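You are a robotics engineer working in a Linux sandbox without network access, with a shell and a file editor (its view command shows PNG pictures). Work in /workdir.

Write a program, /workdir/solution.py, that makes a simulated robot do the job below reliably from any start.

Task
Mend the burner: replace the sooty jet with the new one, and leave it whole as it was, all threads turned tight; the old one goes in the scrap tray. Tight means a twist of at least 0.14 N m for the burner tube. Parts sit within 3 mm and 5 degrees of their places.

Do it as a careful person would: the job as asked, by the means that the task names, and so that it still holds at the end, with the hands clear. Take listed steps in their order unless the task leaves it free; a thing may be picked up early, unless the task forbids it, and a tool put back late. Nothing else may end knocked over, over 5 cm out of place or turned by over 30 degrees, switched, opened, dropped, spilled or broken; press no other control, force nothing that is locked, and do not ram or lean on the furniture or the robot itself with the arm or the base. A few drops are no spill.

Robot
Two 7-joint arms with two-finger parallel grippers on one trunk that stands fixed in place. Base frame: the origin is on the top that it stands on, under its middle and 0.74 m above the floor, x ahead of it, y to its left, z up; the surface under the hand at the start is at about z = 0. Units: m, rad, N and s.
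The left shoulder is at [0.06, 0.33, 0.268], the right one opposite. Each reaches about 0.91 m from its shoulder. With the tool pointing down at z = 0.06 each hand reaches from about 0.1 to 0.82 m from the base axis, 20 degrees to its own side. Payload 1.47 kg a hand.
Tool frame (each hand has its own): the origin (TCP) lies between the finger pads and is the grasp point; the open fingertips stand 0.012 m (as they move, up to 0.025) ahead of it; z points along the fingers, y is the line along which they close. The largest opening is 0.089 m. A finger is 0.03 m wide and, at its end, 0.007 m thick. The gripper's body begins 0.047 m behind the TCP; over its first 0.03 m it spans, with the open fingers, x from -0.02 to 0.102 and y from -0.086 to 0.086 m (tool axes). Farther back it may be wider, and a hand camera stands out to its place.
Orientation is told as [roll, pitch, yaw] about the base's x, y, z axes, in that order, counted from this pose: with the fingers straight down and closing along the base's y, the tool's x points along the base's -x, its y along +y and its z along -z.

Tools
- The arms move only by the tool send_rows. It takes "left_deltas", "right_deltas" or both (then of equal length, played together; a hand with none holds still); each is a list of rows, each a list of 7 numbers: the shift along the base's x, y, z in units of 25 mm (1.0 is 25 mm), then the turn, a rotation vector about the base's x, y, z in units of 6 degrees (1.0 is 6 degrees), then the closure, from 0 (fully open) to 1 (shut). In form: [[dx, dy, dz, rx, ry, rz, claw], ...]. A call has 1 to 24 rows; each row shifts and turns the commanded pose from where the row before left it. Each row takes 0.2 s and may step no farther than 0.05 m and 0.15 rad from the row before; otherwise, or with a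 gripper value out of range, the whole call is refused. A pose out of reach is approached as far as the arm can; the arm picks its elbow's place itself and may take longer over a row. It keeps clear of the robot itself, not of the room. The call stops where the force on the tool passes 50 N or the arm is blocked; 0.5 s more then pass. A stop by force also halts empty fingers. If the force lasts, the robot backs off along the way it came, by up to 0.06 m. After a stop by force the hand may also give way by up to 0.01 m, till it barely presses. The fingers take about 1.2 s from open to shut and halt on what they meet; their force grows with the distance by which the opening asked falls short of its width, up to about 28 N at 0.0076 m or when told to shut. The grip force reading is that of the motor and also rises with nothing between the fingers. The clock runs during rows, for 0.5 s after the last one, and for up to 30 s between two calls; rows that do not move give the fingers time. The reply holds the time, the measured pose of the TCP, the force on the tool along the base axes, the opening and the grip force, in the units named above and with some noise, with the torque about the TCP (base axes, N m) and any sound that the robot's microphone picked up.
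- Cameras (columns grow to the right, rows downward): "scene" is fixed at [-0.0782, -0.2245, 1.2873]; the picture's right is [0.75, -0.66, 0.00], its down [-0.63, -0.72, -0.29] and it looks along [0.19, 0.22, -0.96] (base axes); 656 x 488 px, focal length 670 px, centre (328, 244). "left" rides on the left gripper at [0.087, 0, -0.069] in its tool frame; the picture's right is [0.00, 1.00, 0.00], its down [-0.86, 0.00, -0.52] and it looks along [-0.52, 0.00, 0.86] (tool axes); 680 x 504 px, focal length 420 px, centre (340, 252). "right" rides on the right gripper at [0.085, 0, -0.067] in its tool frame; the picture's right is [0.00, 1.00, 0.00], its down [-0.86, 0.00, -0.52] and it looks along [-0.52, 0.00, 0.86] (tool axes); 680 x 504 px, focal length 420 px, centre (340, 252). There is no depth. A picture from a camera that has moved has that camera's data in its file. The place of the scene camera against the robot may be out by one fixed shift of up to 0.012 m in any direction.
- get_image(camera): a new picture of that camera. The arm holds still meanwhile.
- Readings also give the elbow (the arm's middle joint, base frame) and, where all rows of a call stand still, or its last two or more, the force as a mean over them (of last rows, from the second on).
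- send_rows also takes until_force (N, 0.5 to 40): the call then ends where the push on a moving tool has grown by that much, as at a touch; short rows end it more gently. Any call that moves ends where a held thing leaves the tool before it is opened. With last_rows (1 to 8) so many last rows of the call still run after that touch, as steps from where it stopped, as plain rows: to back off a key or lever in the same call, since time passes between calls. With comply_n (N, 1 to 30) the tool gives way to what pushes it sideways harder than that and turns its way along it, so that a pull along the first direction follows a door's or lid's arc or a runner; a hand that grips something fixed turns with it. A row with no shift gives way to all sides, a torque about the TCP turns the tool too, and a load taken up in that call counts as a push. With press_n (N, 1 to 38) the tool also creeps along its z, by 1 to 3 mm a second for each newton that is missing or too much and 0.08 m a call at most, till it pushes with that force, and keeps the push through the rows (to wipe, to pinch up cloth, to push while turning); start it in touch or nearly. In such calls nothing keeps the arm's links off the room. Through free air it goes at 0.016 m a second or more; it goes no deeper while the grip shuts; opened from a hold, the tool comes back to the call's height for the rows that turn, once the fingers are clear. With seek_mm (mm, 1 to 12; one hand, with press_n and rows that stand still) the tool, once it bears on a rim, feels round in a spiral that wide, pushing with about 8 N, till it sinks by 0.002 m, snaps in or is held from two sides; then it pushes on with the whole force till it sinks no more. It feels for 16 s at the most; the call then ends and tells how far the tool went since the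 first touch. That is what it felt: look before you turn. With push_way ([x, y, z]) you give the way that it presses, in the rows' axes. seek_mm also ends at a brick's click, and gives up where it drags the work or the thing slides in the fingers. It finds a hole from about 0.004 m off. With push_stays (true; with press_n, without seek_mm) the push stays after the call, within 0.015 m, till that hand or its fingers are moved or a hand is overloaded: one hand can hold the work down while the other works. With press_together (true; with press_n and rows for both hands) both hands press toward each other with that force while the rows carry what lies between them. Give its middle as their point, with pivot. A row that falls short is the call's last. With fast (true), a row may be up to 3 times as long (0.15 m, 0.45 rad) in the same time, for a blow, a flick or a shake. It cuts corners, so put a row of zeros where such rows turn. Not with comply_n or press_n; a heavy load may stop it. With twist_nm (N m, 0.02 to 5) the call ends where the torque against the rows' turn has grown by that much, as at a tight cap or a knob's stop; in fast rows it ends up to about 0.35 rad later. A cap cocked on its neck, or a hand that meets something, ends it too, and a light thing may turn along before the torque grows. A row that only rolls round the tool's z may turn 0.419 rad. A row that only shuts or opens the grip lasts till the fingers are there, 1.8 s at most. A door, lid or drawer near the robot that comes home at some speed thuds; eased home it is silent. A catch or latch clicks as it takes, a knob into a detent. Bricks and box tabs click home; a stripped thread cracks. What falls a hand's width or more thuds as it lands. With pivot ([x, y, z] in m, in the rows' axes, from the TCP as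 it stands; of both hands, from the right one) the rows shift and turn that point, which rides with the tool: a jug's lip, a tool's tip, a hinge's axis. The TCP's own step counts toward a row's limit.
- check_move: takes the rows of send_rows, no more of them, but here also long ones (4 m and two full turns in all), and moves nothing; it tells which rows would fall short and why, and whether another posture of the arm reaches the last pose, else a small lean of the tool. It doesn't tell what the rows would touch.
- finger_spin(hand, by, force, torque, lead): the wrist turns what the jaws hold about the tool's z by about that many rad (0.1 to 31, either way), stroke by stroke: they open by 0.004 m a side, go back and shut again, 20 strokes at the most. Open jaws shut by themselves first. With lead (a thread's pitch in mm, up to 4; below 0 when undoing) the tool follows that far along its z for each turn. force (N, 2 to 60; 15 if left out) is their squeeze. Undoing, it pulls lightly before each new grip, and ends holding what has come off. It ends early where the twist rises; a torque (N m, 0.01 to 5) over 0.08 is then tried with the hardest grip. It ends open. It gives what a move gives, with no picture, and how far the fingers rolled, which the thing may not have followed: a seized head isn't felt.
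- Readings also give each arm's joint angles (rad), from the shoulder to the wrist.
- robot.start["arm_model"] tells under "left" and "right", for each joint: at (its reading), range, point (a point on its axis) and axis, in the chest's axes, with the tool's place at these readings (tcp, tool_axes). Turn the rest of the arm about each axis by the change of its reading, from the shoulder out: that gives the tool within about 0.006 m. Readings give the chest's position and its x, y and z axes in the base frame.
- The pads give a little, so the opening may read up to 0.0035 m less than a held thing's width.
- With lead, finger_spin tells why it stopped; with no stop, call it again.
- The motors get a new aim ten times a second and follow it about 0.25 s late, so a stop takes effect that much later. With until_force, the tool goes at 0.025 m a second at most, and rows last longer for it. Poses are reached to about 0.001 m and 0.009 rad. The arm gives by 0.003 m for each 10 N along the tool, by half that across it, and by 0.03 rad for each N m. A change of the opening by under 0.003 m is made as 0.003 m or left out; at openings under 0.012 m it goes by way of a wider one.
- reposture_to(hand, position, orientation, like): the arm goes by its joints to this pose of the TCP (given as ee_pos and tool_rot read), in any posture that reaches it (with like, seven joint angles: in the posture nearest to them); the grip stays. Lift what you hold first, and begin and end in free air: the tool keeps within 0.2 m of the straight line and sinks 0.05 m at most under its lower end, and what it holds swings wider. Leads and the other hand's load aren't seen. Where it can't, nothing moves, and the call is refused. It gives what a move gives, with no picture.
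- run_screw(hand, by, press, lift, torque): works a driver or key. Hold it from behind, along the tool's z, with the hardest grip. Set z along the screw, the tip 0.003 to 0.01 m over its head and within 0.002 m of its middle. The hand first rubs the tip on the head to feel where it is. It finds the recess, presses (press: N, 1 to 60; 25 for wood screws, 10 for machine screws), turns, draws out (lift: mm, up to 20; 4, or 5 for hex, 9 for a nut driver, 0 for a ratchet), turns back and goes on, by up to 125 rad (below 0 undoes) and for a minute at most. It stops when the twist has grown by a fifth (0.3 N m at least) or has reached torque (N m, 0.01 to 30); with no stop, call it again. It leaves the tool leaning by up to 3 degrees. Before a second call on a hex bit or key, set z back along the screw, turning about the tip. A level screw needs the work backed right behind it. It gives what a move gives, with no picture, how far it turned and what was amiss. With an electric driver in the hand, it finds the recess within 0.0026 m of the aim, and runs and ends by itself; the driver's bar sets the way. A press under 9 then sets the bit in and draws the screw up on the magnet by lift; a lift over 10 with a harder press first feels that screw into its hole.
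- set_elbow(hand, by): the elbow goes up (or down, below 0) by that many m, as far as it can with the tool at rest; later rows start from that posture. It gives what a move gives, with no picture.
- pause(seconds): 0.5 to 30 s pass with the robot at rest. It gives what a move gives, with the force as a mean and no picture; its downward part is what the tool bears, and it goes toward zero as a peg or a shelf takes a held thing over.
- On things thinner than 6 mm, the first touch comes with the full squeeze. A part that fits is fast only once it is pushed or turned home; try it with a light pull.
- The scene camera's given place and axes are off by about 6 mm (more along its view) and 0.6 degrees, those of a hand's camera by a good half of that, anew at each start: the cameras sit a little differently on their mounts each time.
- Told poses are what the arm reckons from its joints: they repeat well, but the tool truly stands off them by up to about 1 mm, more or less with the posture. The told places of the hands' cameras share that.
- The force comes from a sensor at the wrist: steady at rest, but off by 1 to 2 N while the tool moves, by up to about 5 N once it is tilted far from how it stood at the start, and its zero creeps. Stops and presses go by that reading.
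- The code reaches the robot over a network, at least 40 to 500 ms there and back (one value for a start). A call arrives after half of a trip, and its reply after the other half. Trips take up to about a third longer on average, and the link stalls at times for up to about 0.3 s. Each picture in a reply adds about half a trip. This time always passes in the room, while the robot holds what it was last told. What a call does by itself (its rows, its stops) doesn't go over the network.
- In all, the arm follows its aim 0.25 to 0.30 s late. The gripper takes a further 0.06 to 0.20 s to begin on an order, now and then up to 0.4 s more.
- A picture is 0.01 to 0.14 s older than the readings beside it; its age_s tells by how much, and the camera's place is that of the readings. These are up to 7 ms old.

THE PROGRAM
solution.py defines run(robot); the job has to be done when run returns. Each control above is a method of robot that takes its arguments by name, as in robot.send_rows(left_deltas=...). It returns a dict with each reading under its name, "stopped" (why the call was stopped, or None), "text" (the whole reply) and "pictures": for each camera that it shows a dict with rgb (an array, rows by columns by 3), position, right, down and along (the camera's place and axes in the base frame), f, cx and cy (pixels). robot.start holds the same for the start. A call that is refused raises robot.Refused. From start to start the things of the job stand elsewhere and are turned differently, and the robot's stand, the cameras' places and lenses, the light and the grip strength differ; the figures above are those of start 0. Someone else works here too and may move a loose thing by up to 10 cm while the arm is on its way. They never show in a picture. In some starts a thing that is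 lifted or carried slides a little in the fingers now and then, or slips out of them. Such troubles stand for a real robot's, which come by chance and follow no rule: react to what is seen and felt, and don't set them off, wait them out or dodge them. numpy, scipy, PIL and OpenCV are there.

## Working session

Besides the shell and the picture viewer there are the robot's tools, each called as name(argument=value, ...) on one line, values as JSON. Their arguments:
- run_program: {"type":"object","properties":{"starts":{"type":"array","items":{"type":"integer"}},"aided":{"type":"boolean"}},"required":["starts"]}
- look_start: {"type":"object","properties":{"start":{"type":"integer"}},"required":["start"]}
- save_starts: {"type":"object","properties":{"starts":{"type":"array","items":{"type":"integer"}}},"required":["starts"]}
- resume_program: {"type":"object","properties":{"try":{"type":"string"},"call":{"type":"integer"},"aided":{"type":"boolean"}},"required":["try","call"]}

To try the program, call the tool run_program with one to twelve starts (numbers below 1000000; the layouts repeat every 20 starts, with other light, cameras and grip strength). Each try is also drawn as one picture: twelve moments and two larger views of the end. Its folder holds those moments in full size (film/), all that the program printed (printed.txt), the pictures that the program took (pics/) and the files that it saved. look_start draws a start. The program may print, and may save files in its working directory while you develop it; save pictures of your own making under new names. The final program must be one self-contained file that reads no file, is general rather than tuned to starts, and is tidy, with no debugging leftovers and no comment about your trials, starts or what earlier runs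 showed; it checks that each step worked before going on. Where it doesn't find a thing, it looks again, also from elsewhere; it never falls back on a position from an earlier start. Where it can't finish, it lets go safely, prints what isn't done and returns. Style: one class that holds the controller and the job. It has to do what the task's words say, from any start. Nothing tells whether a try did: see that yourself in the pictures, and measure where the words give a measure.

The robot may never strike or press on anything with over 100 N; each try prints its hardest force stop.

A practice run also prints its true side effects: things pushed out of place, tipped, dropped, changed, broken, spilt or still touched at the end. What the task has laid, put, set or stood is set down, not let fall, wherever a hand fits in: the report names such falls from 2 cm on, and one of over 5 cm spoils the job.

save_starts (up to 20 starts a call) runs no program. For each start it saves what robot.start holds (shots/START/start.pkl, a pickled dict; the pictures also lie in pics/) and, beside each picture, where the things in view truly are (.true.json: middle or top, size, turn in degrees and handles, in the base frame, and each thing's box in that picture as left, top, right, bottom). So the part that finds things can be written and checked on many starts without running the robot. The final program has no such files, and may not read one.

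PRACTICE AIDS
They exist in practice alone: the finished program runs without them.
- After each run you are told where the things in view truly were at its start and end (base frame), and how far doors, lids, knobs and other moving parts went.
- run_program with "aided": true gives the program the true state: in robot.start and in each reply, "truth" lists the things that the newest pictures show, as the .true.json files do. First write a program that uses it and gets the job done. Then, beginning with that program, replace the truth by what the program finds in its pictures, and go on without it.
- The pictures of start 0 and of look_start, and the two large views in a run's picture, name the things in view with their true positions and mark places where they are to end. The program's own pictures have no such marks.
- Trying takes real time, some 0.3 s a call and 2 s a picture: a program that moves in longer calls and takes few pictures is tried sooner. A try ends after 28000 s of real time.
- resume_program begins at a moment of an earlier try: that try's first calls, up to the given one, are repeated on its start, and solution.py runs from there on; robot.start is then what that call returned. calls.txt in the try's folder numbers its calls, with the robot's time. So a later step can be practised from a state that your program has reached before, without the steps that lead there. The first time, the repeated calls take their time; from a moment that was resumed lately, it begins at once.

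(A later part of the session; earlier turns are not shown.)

View /workdir/dev/a.png

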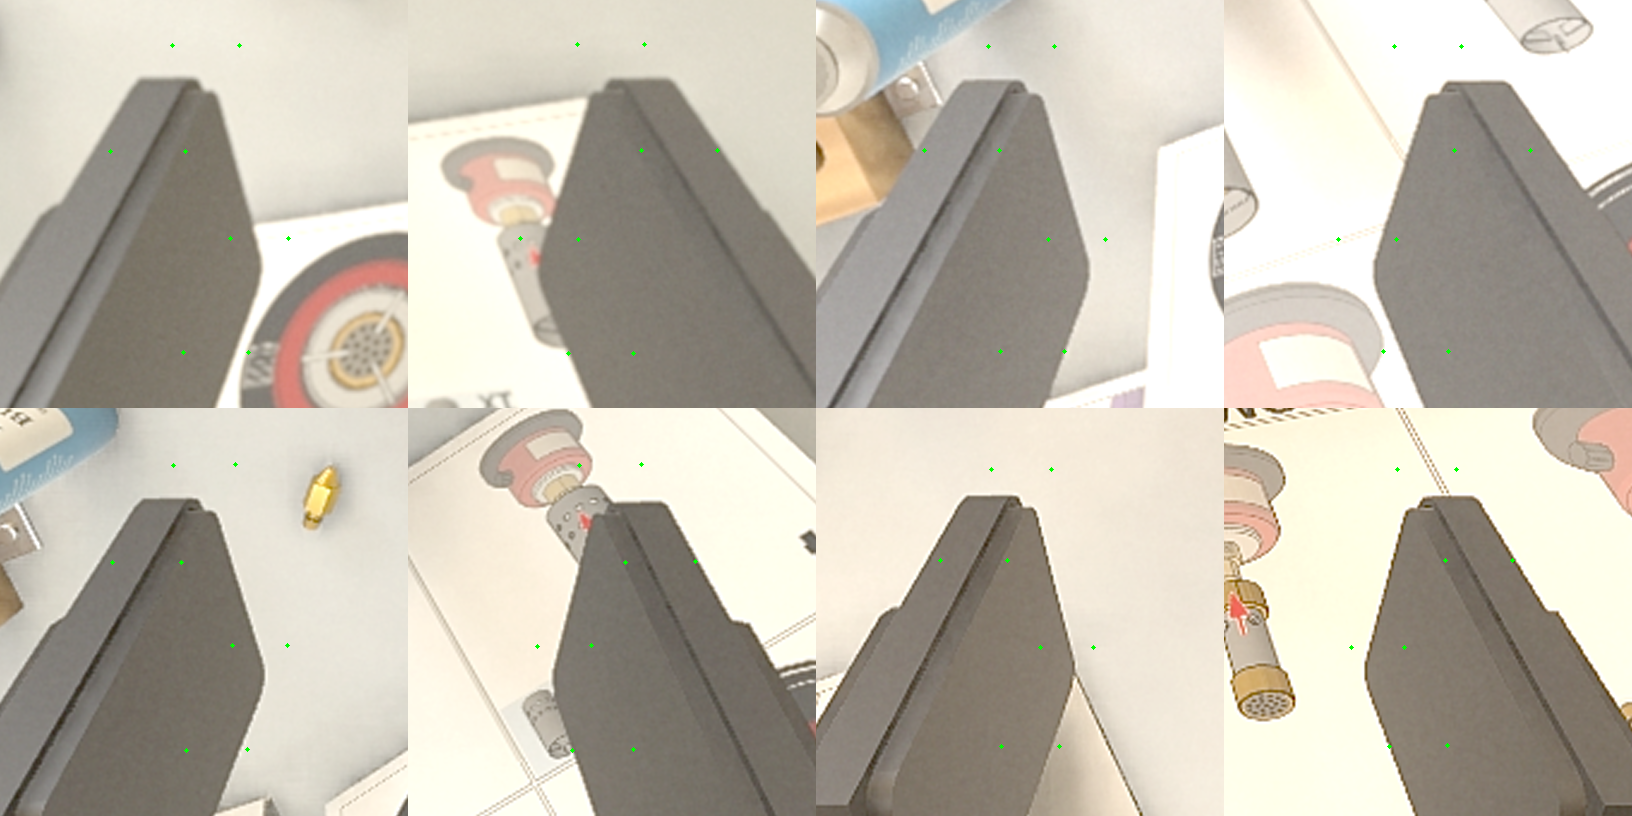

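```bash
cd /workdir; ls; ls src dev runs | head -100; wc -l src/*; cat dev/b.sh; cat src/a_geom.py
```

```text
dev
pics
runs
shots
solution.py
src
start0
dev:
X030.pkl
a.png
b.sh
d1.py
ds.py
e1.py
e10.py
e11.py
e12.py
e13.py
e14.py
e15.py
e2.py
e3.py
e4.py
e5.py
e6.py
e7.py
e8.py
e9.py
hook.py
kin.py
leaf.png
lib.py
mk.sh
ov.py
rv.py
s2.py
sheet.py
sheet0.png
sheet1.png
sheet2.png
sheet3.png
sheet4.png
summ.py
vis.py
vt.py

runs:
002_start1
003_start0
004_start0
005_start0
006_start0
007_start0
008_start0
009_start0
010_start0
011_start0
012_start0
013_start0
014_start0
015_start0
016_start0
017_start0
018_start0
019_start0
020_start0
020_start16
020_start20
020_start36
020_start40
020_start56
021_start16
022_start16
023_start16
024_start16
025_start16
026_start16
027_start16
028_start16
029_start16
030_start101
030_start102
030_start104
030_start106
030_start109
030_start110
030_start113
030_start118
031_start116

src:
a_geom.py
b_vis.py
c_room.py
d_find.py
e_job.py
  209 src/a_geom.py
  147 src/b_vis.py
   75 src/c_room.py
  108 src/d_find.py
  825 src/e_job.py
 1364 total
#!/bin/bash
# build solution.py with the development hook; extra lines from $1
cd /workdir; cat src/[a-e]_*.py dev/hook.py > solution.py; echo "$1" >> solution.py; python -c "import ast;ast.parse(open('solution.py').read())"
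"""Mend the bench burner: take off wind shield and tube, swap the jet, and put it together again.

Lengths are in metres and angles in degrees. The pose of a part is [x, y, z, heading, pitch]: its
middle, and the direction from its foot to its top (pitch 90 stands, 0 lies, -90 is upside down).
The pose of a hand is [x, y, z, yaw, tilt]: with a positive tilt it leans toward its yaw and
carries its camera on top.
"""
import contextlib
import functools
import itertools

import cv2
import numpy as np
from scipy import ndimage
from scipy.optimize import least_squares
from scipy.spatial import cKDTree
from scipy.spatial.transform import Rotation

UP = np.array([0.0, 0.0, 1.0])
POINTING_DOWN = np.diag([-1.0, 1.0, -1.0])
FULL_OPENING = 0.0888
CAMERA = np.array([0.086, 0.0, -0.069])
SHOULDERS = {"left": np.array([0.06, 0.33]), "right": np.array([0.06, -0.33])}


# ---------------------------------------------------------------------------------------------
# Geometry

def wrap(angle, period=360.0):
    return (angle + period / 2) % period - period / 2


def toward(angle):
    return np.array([np.cos(np.radians(angle)), np.sin(np.radians(angle)), 0.0])


def bearing(vector):
    return np.degrees(np.arctan2(vector[1], vector[0]))


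def apart(a, b):
    """Distance between two places as seen from above."""
    return np.hypot(a[0] - b[0], a[1] - b[1])


def hand_axes(pose):
    return Rotation.from_euler("yz", [pose[4], pose[3]], degrees=True).as_matrix() @ POINTING_DOWN


def part_axes(pose):
    side = toward(pose[3] + 90)
    axis = toward(pose[3]) * np.cos(np.radians(pose[4])) + UP * np.sin(np.radians(pose[4]))
    return np.column_stack([side, np.cross(axis, side), axis])


def turned(*profile, sides=36):
    """Corners of a convex body with the given (radius, height) profile in millimetres."""
    angles = np.linspace(0, 2 * np.pi, sides, endpoint=False)
    return np.vstack([np.column_stack([r * np.cos(angles), r * np.sin(angles), np.full(sides, z)])
                      for r, z in profile]) / 1000


def rounded_square(half, corner, *heights):
    centres = itertools.product((corner - half, half - corner), (corner - half, half - corner), heights)
    return np.vstack([turned((corner, 0), sides=16) + np.array(centre) / 1000 for centre in centres])


JET = [turned((2.6, -15), (3.6, -13.5), (3.6, -5)), turned((6.9, -5), (6.9, 6.5), sides=6),
       turned((5.5, 6.5), (2, 15))]

# Every part as convex pieces about its middle.
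SHAPES = {
    "burner": [turned((52.5, -38), (52.5, -29)), turned((38.5, -29), (38.5, 15.5), (33, 20)),
               turned((24.2, 20), (24.2, 26)), turned((10, 26), (10, 38))],
    "shield": [turned((27.4, -51), (27.4, 51)), turned((26.6, 51)), turned((26.6, -51))],
    "tube": [turned((15.9, -40), (15.9, -22)), turned((12.2, -22), (12.2, 26)), turned((14.6, 26), (14.6, 40))],
    "old jet": JET,
    "new jet": JET,
    "tray": [rounded_square(42.5, 7, -9, 9)],
}
RADIUS = {name: max(np.hypot(*piece[:, :2].T).max() for piece in pieces) for name, pieces in SHAPES.items()}
HALF_LENGTH = {name: max(piece[:, 2].max() for piece in pieces) for name, pieces in SHAPES.items()}

# Height of each part's middle over the table when it sits in the burner.
SEAT = {"shield": 0.109, "tube": 0.104, "old jet": 0.081, "new jet": 0.081}

# For each part: the opening that clears it, the widths it may read in the fingers, how far the
# fingertips reach down a standing part, and how far off its middle a slanted hand takes a lying one.
JET_HANDLING = {"opening": 0.028, "widths": (0.009, 0.0155), "depth": 0.016, "toward top": 0.002}
HANDLING = {
    "shield": {"opening": 0.080, "widths": (0.049, 0.058), "depth": 0.046, "toward top": 0.022},
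    "tube": {"opening": 0.046, "widths": (0.020, 0.034), "depth": 0.026, "toward top": 0.026},
    "old jet": JET_HANDLING,
    "new jet": JET_HANDLING,
}


def placed(name, pose):
    axes = part_axes(pose)
    return [piece @ axes.T + pose[:3] for piece in SHAPES[name]]


def standing(name, place, heading=0.0):
    return np.array([place[0], place[1], HALF_LENGTH[name], heading, 90.0])


def seated(name, burner):
    return np.array([burner[0], burner[1], SEAT[name], 0.0, 90.0])


def box(x0, x1, y0, y1, z0, z1, spacing=np.inf):
    """Points that fill a box; only its corners if no spacing is given."""
    lines = [np.linspace(a, b, max(2, int(abs(b - a) / spacing) + 2)) for a, b in ((x0, x1), (y0, y1), (z0, z1))]
    return np.array(list(itertools.product(*lines)))


def fingertip_reach(opening):
    """How far the fingertips stand ahead of the TCP; they swing on links 55 mm long."""
    return np.sqrt(0.055 ** 2 - (opening / 2 - 0.0089) ** 2) - 0.030


def finger_pieces(opening, margin=0.0, spacing=np.inf):
    """The two fingers as boxes in the tool frame."""
    tip, inner, wide = fingertip_reach(opening), opening / 2 - margin, 0.015 + margin
    steps = ((0.007, tip - 0.015, tip + margin), (0.016, tip - 0.038, tip - 0.015), (0.040, -0.06, tip - 0.038))
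    return [box(-wide, wide, side * inner, side * (opening / 2 + thick + margin), back, front, spacing)
            for side in (1, -1) for thick, back, front in steps]


@functools.lru_cache
def hand_points(opening):
    """Points that fill fingers, gripper, camera and wrist, in the tool frame."""
    knuckle = 0.062 + 0.27 * opening
    return np.vstack(finger_pieces(opening, spacing=0.012) + [
        box(-0.02, 0.02, -knuckle, knuckle, -0.09, -0.047, 0.025),
        box(-0.04, 0.04, -0.06, 0.06, -0.19, -0.065, 0.03),
        box(0.04, 0.11, -0.045, 0.045, -0.10, -0.045, 0.025),
        turned((55, -200), (100, -215), (120, -250), (100, -290), sides=24)])


def neutral_yaw(hand, place):
    """The yaw at which the wrist is in the middle of its range of roll."""
    return bearing(np.asarray(place)[:2] - SHOULDERS[hand]) + 180


def unwound(hand, pose):
    """The same pose, its yaw counted so that the wrist reaches it without passing its stop."""
    neutral = neutral_yaw(hand, pose)
    return np.array([*pose[:3], neutral + wrap(pose[3] - neutral), pose[4]])


def raised(pose, height):
    return np.asarray(pose, float) + [0, 0, height, 0, 0]


def interpolate(corners, step, turn):
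    """Poses from the first corner (left out) to the last, at most this step and turn apart."""
    path = []
    for a, b in itertools.pairwise(corners):
        count = int(np.ceil(max(np.linalg.norm((b - a)[:3]) / step, np.linalg.norm((b - a)[3:]) / turn)))
        path += [a + (b - a) * (k + 1) / count for k in range(count)]
    return path or [corners[-1]]


def grasp_pose(name, part, yaw, tilt):
    """Where the hand grips a standing part by its upper end, or a lying one from the side."""
    axes, tip = hand_axes([0, 0, 0, yaw, tilt]), fingertip_reach(2 * RADIUS[name])
    if abs(part[4]) > 45:
        place = part[:3] + UP * (HALF_LENGTH[name] - HANDLING[name]["depth"]) - axes[:, 2] * tip
    else:
        slant = np.clip(tilt / 30, -1, 1)
        lowest = (part[:3] + toward(part[3]) * HANDLING[name]["toward top"] * abs(slant)
                  - UP * min(RADIUS[name] - 0.002, 0.016))
        place = lowest - axes @ [-0.015 * slant, 0, tip]
    return np.array([*place, yaw, tilt])


def grip_of(pose, part):
    """How a part sits in a hand: its middle along the tool's x and z, and its pitch with the hand upright."""
    local, axis = (part[:3] - pose[:3]) @ hand_axes(pose), part_axes(part)[:, 2]
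    return np.array([local[0], local[2], np.degrees(np.arctan2(axis[2], axis @ toward(pose[3]))) + pose[4]])


def carried(pose, grip):
    """The pose of a part that a hand holds."""
    return np.array([*(pose[:3] + hand_axes(pose) @ [grip[0], 0, grip[1]]), pose[3], grip[2] - pose[4]])


def holding(grip, middle, yaw, tilt):
    """The pose of a hand that holds its part's middle at the given point."""
    return np.array([*(middle[:3] - hand_axes([0, 0, 0, yaw, tilt]) @ [grip[0], 0, grip[1]]), yaw, tilt])


def aiming(point, distance, yaw, tilt):
    """The pose of a hand whose camera sees the point a little above the middle of its picture."""
    sight = np.array([-0.62, 0, 0.785])
    return np.array([*(point[:3] - hand_axes([0, 0, 0, yaw, tilt]) @ (CAMERA + distance * sight)), yaw, tilt])


def distance_to_part(points, name, pose):
    """How near the points come to a part, its pieces taken as cylinders."""
    local = (points - pose[:3]) @ part_axes(pose)
    radial, least = np.hypot(local[:, 0], local[:, 1]), np.inf
    for piece in SHAPES[name]:
        beside = radial - np.hypot(piece[:, 0], piece[:, 1]).max()
        beyond = np.maximum(local[:, 2] - piece[:, 2].max(), piece[:, 2].min() - local[:, 2])
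        least = min(least, np.where((beside > 0) & (beyond > 0), np.hypot(beside, beyond),
                                    np.maximum(beside, beyond)).min())
    return least
```

```bash
cd /workdir; cat src/b_vis.py
```

```text
# ---------------------------------------------------------------------------------------------
# Pictures

def make_view(picture, mount):
    """A camera picture with its edges worked out."""
    view = {"told place": np.array(picture["position"], float),
            "told axes": np.array([picture["right"], picture["down"], picture["along"]], float),
            "f": picture["f"], "centre": np.array([picture["cx"], picture["cy"]], float)}
    correct_view(view, mount)
    view["rgb"] = cv2.GaussianBlur(np.asarray(picture["rgb"], np.float32), (0, 0), 1.0)
    light = cv2.blur(view["rgb"].mean(2), (41, 41))[..., None] + 15
    view["slope"] = [cv2.Sobel(view["rgb"], cv2.CV_32F, dx, 1 - dx, scale=1 / 8) / light for dx in (1, 0)]
    view["open"] = np.ones(light.shape[:2], np.uint8)
    return view


def blocked(view, pieces):
    """The view without the pixels that these convex pieces cover."""
    mask = view["open"].copy()
    for piece in pieces:
        if ((piece - view["place"]) @ view["axes"][2]).min() > 0.01:
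            cv2.fillConvexPoly(mask, cv2.convexHull(project(view, piece).astype(np.int32)), 0)
    return {**view, "open": mask}


def correct_view(view, mount):
    """Apply the camera's mounting error: a shift (mm) and a turn (mrad) in its own axes."""
    view["place"] = view["told place"] + mount[:3] @ view["told axes"] / 1000
    view["axes"] = Rotation.from_rotvec(mount[3:] / 1000).as_matrix().T @ view["told axes"]


def project(view, points):
    local = (points - view["place"]) @ view["axes"].T
    return view["centre"] + view["f"] * local[..., :2] / np.maximum(local[..., 2:], 0.01)


def lookup(image, pixels):
    """Values of an image at a 2-d array of pixels; zero outside it."""
    return cv2.remap(image, pixels.astype(np.float32), None, cv2.INTER_LINEAR)


def outline(view, pieces, spacing=4.0):
    """Stations along the visible outlines of the pieces, and their normals in the picture.

    A station is given by two of the pieces' corners and the share of the first; see station_points.
    """
    firsts = np.cumsum([0] + [len(piece) for piece in pieces])
    stations, normals, nearer = [], [], []
    for index in np.argsort([np.linalg.norm(piece.mean(0) - view["place"]) for piece in pieces]):
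        pixels = project(view, pieces[index])
        hull = cv2.convexHull(pixels.astype(np.float32), returnPoints=False)[:, 0]
        following = np.roll(hull, -1)
        sides = pixels[following] - pixels[hull]
        lengths = np.linalg.norm(sides, axis=1) + 1e-9
        outward = sides[:, ::-1] * [1, -1] / lengths[:, None]
        ends = np.cumsum(lengths)
        run = np.linspace(0, ends[-1], int(np.clip(ends[-1] / spacing, 16, 150)), endpoint=False)
        side = np.searchsorted(ends, run, side="right")
        share = (ends[side] - run) / lengths[side]
        at = pixels[following[side]] - share[:, None] * sides[side]
        seen = lookup(view["open"], at[None])[0] > 0
        for other_normals, other_offsets in nearer:
            seen &= (at @ other_normals.T - other_offsets).max(1) > 1.0
        nearer.append((outward, (outward * pixels[hull]).sum(1)))
        stations.append(np.column_stack([hull[side] + firsts[index], following[side] + firsts[index], share])[seen])
        normals.append(outward[side][seen])
    return np.vstack(stations), np.vstack(normals)


def station_points(stations, pieces):
    corners, share = np.vstack(pieces), stations[:, 2:]
    return corners[stations[:, 0].astype(int)] * share + corners[stations[:, 1].astype(int)] * (1 - share)


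def edge_strength(view, pixels, normals):
    """How strongly the picture changes across, rather than along, the outline (points x trials)."""
    gx, gy = (lookup(slope, pixels) for slope in view["slope"])
    nx, ny = normals[:, None, :1], normals[:, None, 1:]
    across, along = gx * nx + gy * ny, gy * nx - gx * ny
    return np.sqrt((across ** 2).mean(2)) - 0.8 * np.sqrt((along ** 2).mean(2))


def nearest_edges(view, points, normals, reach):
    """For each outline point the offset (px) to the likeliest edge along its normal, and a weight."""
    steps = np.arange(-reach - 1, reach + 1.5, 1.0)
    pixels = project(view, points)[:, None] + steps[:, None] * normals[:, None]
    strength = edge_strength(view, pixels, normals)
    before, here, after = strength[:, :-2], strength[:, 1:-1], strength[:, 2:]
    merit = np.where((here >= before) & (here > after), np.clip((here - 0.008) / 0.03, 0, 1), 0)
    rows = np.arange(len(points))
    best = (merit * np.abs(here) ** 0.25 * np.exp(-(steps[1:-1] / reach) ** 2)).argmax(1)
    bend = (before - 2 * here + after)[rows, best]
    fine = np.clip(0.5 * (before - after)[rows, best] / np.minimum(bend, -1e-6), -0.5, 0.5)
    return steps[1:-1][best] + fine, merit[rows, best]


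def fit(views, model, start, scales, reaches=(6, 4, 3, 2)):
    """Adjust the values that model(values) turns into pieces until their outlines lie on edges.

    scales: how far each value may plausibly be off. Returns the values and the share of the
    outline that found an edge.
    """
    start, scales = np.array(start, float), np.array(scales, float)
    spread = np.diag(scales)[scales > 0]
    steps, quality = np.zeros(len(spread)), 0.0
    for reach in reaches:
        pieces = model(start + steps @ spread)
        targets, matched = [], []
        for view in views:
            stations, normals = outline(view, pieces)
            if len(stations) >= 8:
                points = station_points(stations, pieces)
                offsets, weights = nearest_edges(view, points, normals, reach)
                goals = (project(view, points) * normals).sum(1) + offsets
                targets.append((view, stations, normals, goals, weights))
                matched.append(weights * np.exp(-(offsets / 1.5) ** 2))
        if not targets:
            return start, 0.0
        quality = np.concatenate(matched).mean()

        def misfit(trial):
            moved = model(start + trial @ spread)
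            gaps = np.concatenate([weights * ((project(view, station_points(stations, moved)) * normals).sum(1) - goals)
                                   for view, stations, normals, goals, weights in targets])
            return np.concatenate([gaps / np.sqrt(np.hypot(1, 3 * gaps / reach)), trial])

        steps = least_squares(misfit, steps, max_nfev=5).x
    return start + steps @ spread, quality


def level_shifts(span, step):
    line = np.arange(-span, span + step / 2, step)
    return np.array([[x, y, 0] for x in line for y in line])


def best_shift(views, pieces, shifts):
    """The shift at which the outline of the pieces meets most edges, and their share."""
    total, count = np.zeros(len(shifts)), 10.0
    for view in views:
        stations, normals = outline(view, pieces, spacing=6.0)
        if len(stations):
            points = station_points(stations, pieces)
            strength = edge_strength(view, project(view, points[:, None] + shifts), normals)
            total += np.clip(strength / 0.03, 0, 1).sum(0)
            count += len(points)
    return shifts[total.argmax()], total.max() / count
```

```bash
cd /workdir; cat src/c_room.py src/d_find.py
```

```text
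# ---------------------------------------------------------------------------------------------
# The table and what stands on it

CELL = 0.005
ROOM_CORNER = np.array([-0.10, -0.45, 0.0])
ROOM_CELLS = np.stack(np.meshgrid(np.arange(170), np.arange(200), [0], indexing="ij"), -1)[:, :, 0]
GROUND = ROOM_CORNER + CELL * ROOM_CELLS
LEVELS = 60

# Hue, its spread, and least saturation of the parts that have a colour.
COLOURS = {"burner": (3, 14, 0.35), "tray": (127, 25, 0.2), "new jet": (42, 10, 0.3), "tube": (42, 10, 0.3)}


def table_colour(views):
    return np.median(np.vstack([view["rgb"][::8, ::8][view["open"][::8, ::8] > 0] for view in views]), axis=0)


def colour_mask(view, grey, name):
    hue, spread, least = COLOURS[name]
    hsv = cv2.cvtColor((view["rgb"] / grey).astype(np.float32), cv2.COLOR_RGB2HSV)
    return (np.clip(2 - 2 * np.abs(wrap(hsv[..., 0] - hue)) / spread, 0, 1)
            * np.clip((hsv[..., 1] - least) / 0.15, 0, 1) * (hsv[..., 2] > 0.25) * view["open"])


def bare_table(view, grey):
    """The pixels that show the bare table: a wide, smooth region of its colour."""
    rough = np.sqrt(sum(cv2.GaussianBlur(slope, (0, 0), 1.0).mean(2) ** 2 for slope in view["slope"]))
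    hsv = cv2.cvtColor((view["rgb"] / grey).astype(np.float32), cv2.COLOR_RGB2HSV)
    smooth = (rough < 0.013) & (cv2.blur(hsv[..., 1], (5, 5)) < 0.2) & (view["open"] > 0)
    labels, _ = ndimage.label(ndimage.binary_erosion(smooth, iterations=3))
    table = np.zeros(smooth.shape, bool)
    for label in np.flatnonzero(np.bincount(labels.ravel()) > 0.08 * smooth.size):
        if label and 0.6 < np.median(hsv[..., 2][labels == label]) < 1.3:
            table |= labels == label
    return ndimage.binary_dilation(table, iterations=5).astype(np.uint8)


def carve_heights(views, grey):
    """For each cell of the table the height up to which no picture has shown it to be empty."""
    tables = [bare_table(view, grey) for view in views]
    heights = np.full(GROUND.shape[:2], LEVELS * CELL)
    for level in CELL * np.arange(LEVELS)[::-1]:
        empty = sum(lookup(table, project(view, GROUND + level * UP)) for view, table in zip(views, tables))
        heights[empty > 0] = level
    return heights


def footprints(parts):
    """The cells of the table that the parts cover, with their shadows."""
    cells = np.zeros(GROUND.shape[:2], np.uint8)
    for name, pose in parts.items():
        corners = (np.vstack(placed(name, pose)) - ROOM_CORNER)[:, [1, 0]] / CELL
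        cv2.fillConvexPoly(cells, cv2.convexHull(np.round(corners).astype(np.int32)), 1)
    return ndimage.binary_dilation(cells, np.ones((3, 3)), iterations=2)


def peaks(score, count, least):
    """Places of the highest local maxima of a map over the table."""
    tops = np.argwhere((score == ndimage.maximum_filter(score, 7)) & (score > least))
    return [GROUND[i, j] for i, j in sorted(tops, key=lambda top: -score[tuple(top)])[:count]]


def blob_map(views, masks, height, radius):
    """How well the pictures agree that a masked blob of this radius is at each place and height."""
    total, seen = 0.0, 0.0
    for view, mask in zip(views, masks):
        pixels = project(view, GROUND + height * UP)
        size = radius * view["f"] / (view["place"][2] - height)
        small = cv2.resize(mask.astype(np.float32), None, fx=0.5, fy=0.5, interpolation=cv2.INTER_AREA)
        blob = cv2.GaussianBlur(small, (0, 0), size / 3) - cv2.GaussianBlur(small, (0, 0), size)
        visible = lookup(view["open"], pixels)
        total, seen = total + np.sqrt(np.maximum(lookup(blob, pixels / 2), 0)) * visible, seen + visible
    return total / (seen + 0.5)


# ---------------------------------------------------------------------------------------------
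# Recognising the parts

# Shield and tube have air holes near the foot: the radius of that band and where it begins and ends (mm).
AIR_HOLES = {"shield": (27.4, -42, -16), "tube": (12.2, -21, -6)}


def burner_pieces(place, top):
    """The visible pieces of the burner and of the outermost part on it, if any."""
    pieces = placed("burner", standing("burner", place))
    if top is None:
        return pieces
    return pieces[:{"shield": 2, "tube": 3}.get(top, 4)] + placed(top, seated(top, place))


def calibrate(views, place, mount):
    """Fit the whole burner's place and the camera's mounting error together, to views from all round."""
    pieces = burner_pieces(place, "shield")
    views = [view for view in views if len(outline(view, pieces)[0]) > 60]
    if len(views) < 2:
        return place, mount, 0.0
    shifts = [best_shift([view], pieces, level_shifts(0.024, 0.0015))[0][:2] for view in views]
    effects = np.vstack([np.column_stack([np.eye(2), -view["axes"].T[:2]]) for view in views])
    first = least_squares(lambda v: np.concatenate([effects @ v - np.ravel(shifts), 0.3 * v[2:]]), np.zeros(5),
                          loss="soft_l1", f_scale=0.002).x
    views = [dict(view) for view in views]

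    def model(values):
        for view in views:
            correct_view(view, values[2:])
        return burner_pieces(values, "shield")

    start = [*(place[:2] + first[:2]), *(mount[:3] + 1000 * first[2:]), *mount[3:]]
    values, quality = fit(views, model, start, [0.005, 0.005, 3, 3, 3, 5, 5, 5], (8, 6, 4, 3, 2, 2))
    return standing("burner", values), values[2:], quality


def rest_poses(name, place, floor=0.0):
    """The ways in which a part may have come to rest at a place."""
    if name == "burner":
        return [standing(name, place)]
    if name == "tray":
        return [standing(name, place, heading) for heading in range(0, 90, 10)]
    height = floor + (0.006 if "jet" in name else RADIUS[name])
    upright = raised(standing(name, place), floor)
    return ([np.array([place[0], place[1], height, heading, 0.0]) for heading in range(0, 360, 15)]
            + [upright, upright * [1, 1, 1, 1, -1]])


def match(views, name, guesses, span):
    """The best fitting pose within the span round the guesses, and how well it fits."""
    shifts, rough = level_shifts(span, max(0.001, span / 16)), []
    for guess in guesses:
        shift, share = best_shift(views, placed(name, guess), shifts)
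        rough.append((share, guess + [*shift, 0, 0]))
    fits = []
    for _, pose in sorted(rough, key=lambda entry: -entry[0])[:4]:
        turns = name == "tray" or abs(pose[4]) < 45
        fits.append(fit(views, lambda values: placed(name, values), pose, [0.003, 0.003, 0, 8 * turns, 0], (4, 3, 2, 2)))
    return max(fits, key=lambda entry: entry[1])


def brightness(view, points):
    """Relative brightness of the picture at a 2-d array of points, and where they are in view."""
    pixels = project(view, points)
    return np.log(lookup(view["rgb"], pixels).mean(2) + 10), lookup(view["open"], pixels) > 0


def vane_bearing(views, shield):
    """The direction of one of the three vanes in the top of a standing shield."""
    angles = np.arange(0, 360, 1.5)
    top = shield[:3] + UP * HALF_LENGTH["shield"]
    spokes = np.array([[top + radius * toward(angle) for radius in np.linspace(0.012, 0.024, 7)] for angle in angles])
    across = np.array([0.0022 * toward(angle + 90) for angle in angles])[:, None]
    ridge = np.zeros(len(angles))
    for view in views:
        (left, _), (middle, seen), (right, _) = (brightness(view, spokes + side * across) for side in (-1, 0, 1))
        ridge += (np.clip(middle - np.maximum(left, right), -0.1, 0.4) * seen).mean(1)
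    return angles[ndimage.gaussian_filter1d(ridge.reshape(3, -1).sum(0), 1, mode="wrap").argmax()]


def flipped(pose):
    return pose + [0, 0, 0, 180, 0] if abs(pose[4]) < 45 else pose * [1, 1, 1, 1, -1]


def foot_evidence(views, grey, name, pose):
    """How well the pictures agree with the pose as to which end of the part is its foot."""
    total = 0.0
    for view in views:
        if name == "new jet":
            brass = colour_mask(view, grey, name)
            shape = np.zeros(brass.shape, np.uint8)
            for piece in placed(name, pose):
                corners = np.round(project(view, piece) * 16).astype(np.int32)
                cv2.fillConvexPoly(shape, cv2.convexHull(corners), 1, shift=4)
            total += ((2 * brass - 1) * shape * view["open"]).sum()
        elif name in AIR_HOLES:
            radius, low, high = AIR_HOLES[name]
            axes = part_axes(pose)
            band = turned(*[(radius, z) for z in np.linspace(low, high, 12)], sides=90).reshape(12, 90, 3)
            points = band @ axes.T + pose[:3]
            sight = view["place"] - points
            facing = (sight * (band * [1, 1, 0] @ axes.T)).sum(2) > 0.4 * radius / 1000 * np.linalg.norm(sight, axis=2)
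            light, seen = brightness(view, points)
            total += (np.abs(light - np.median(light, axis=0)) * facing * seen.all(0)).sum()
    return total
```

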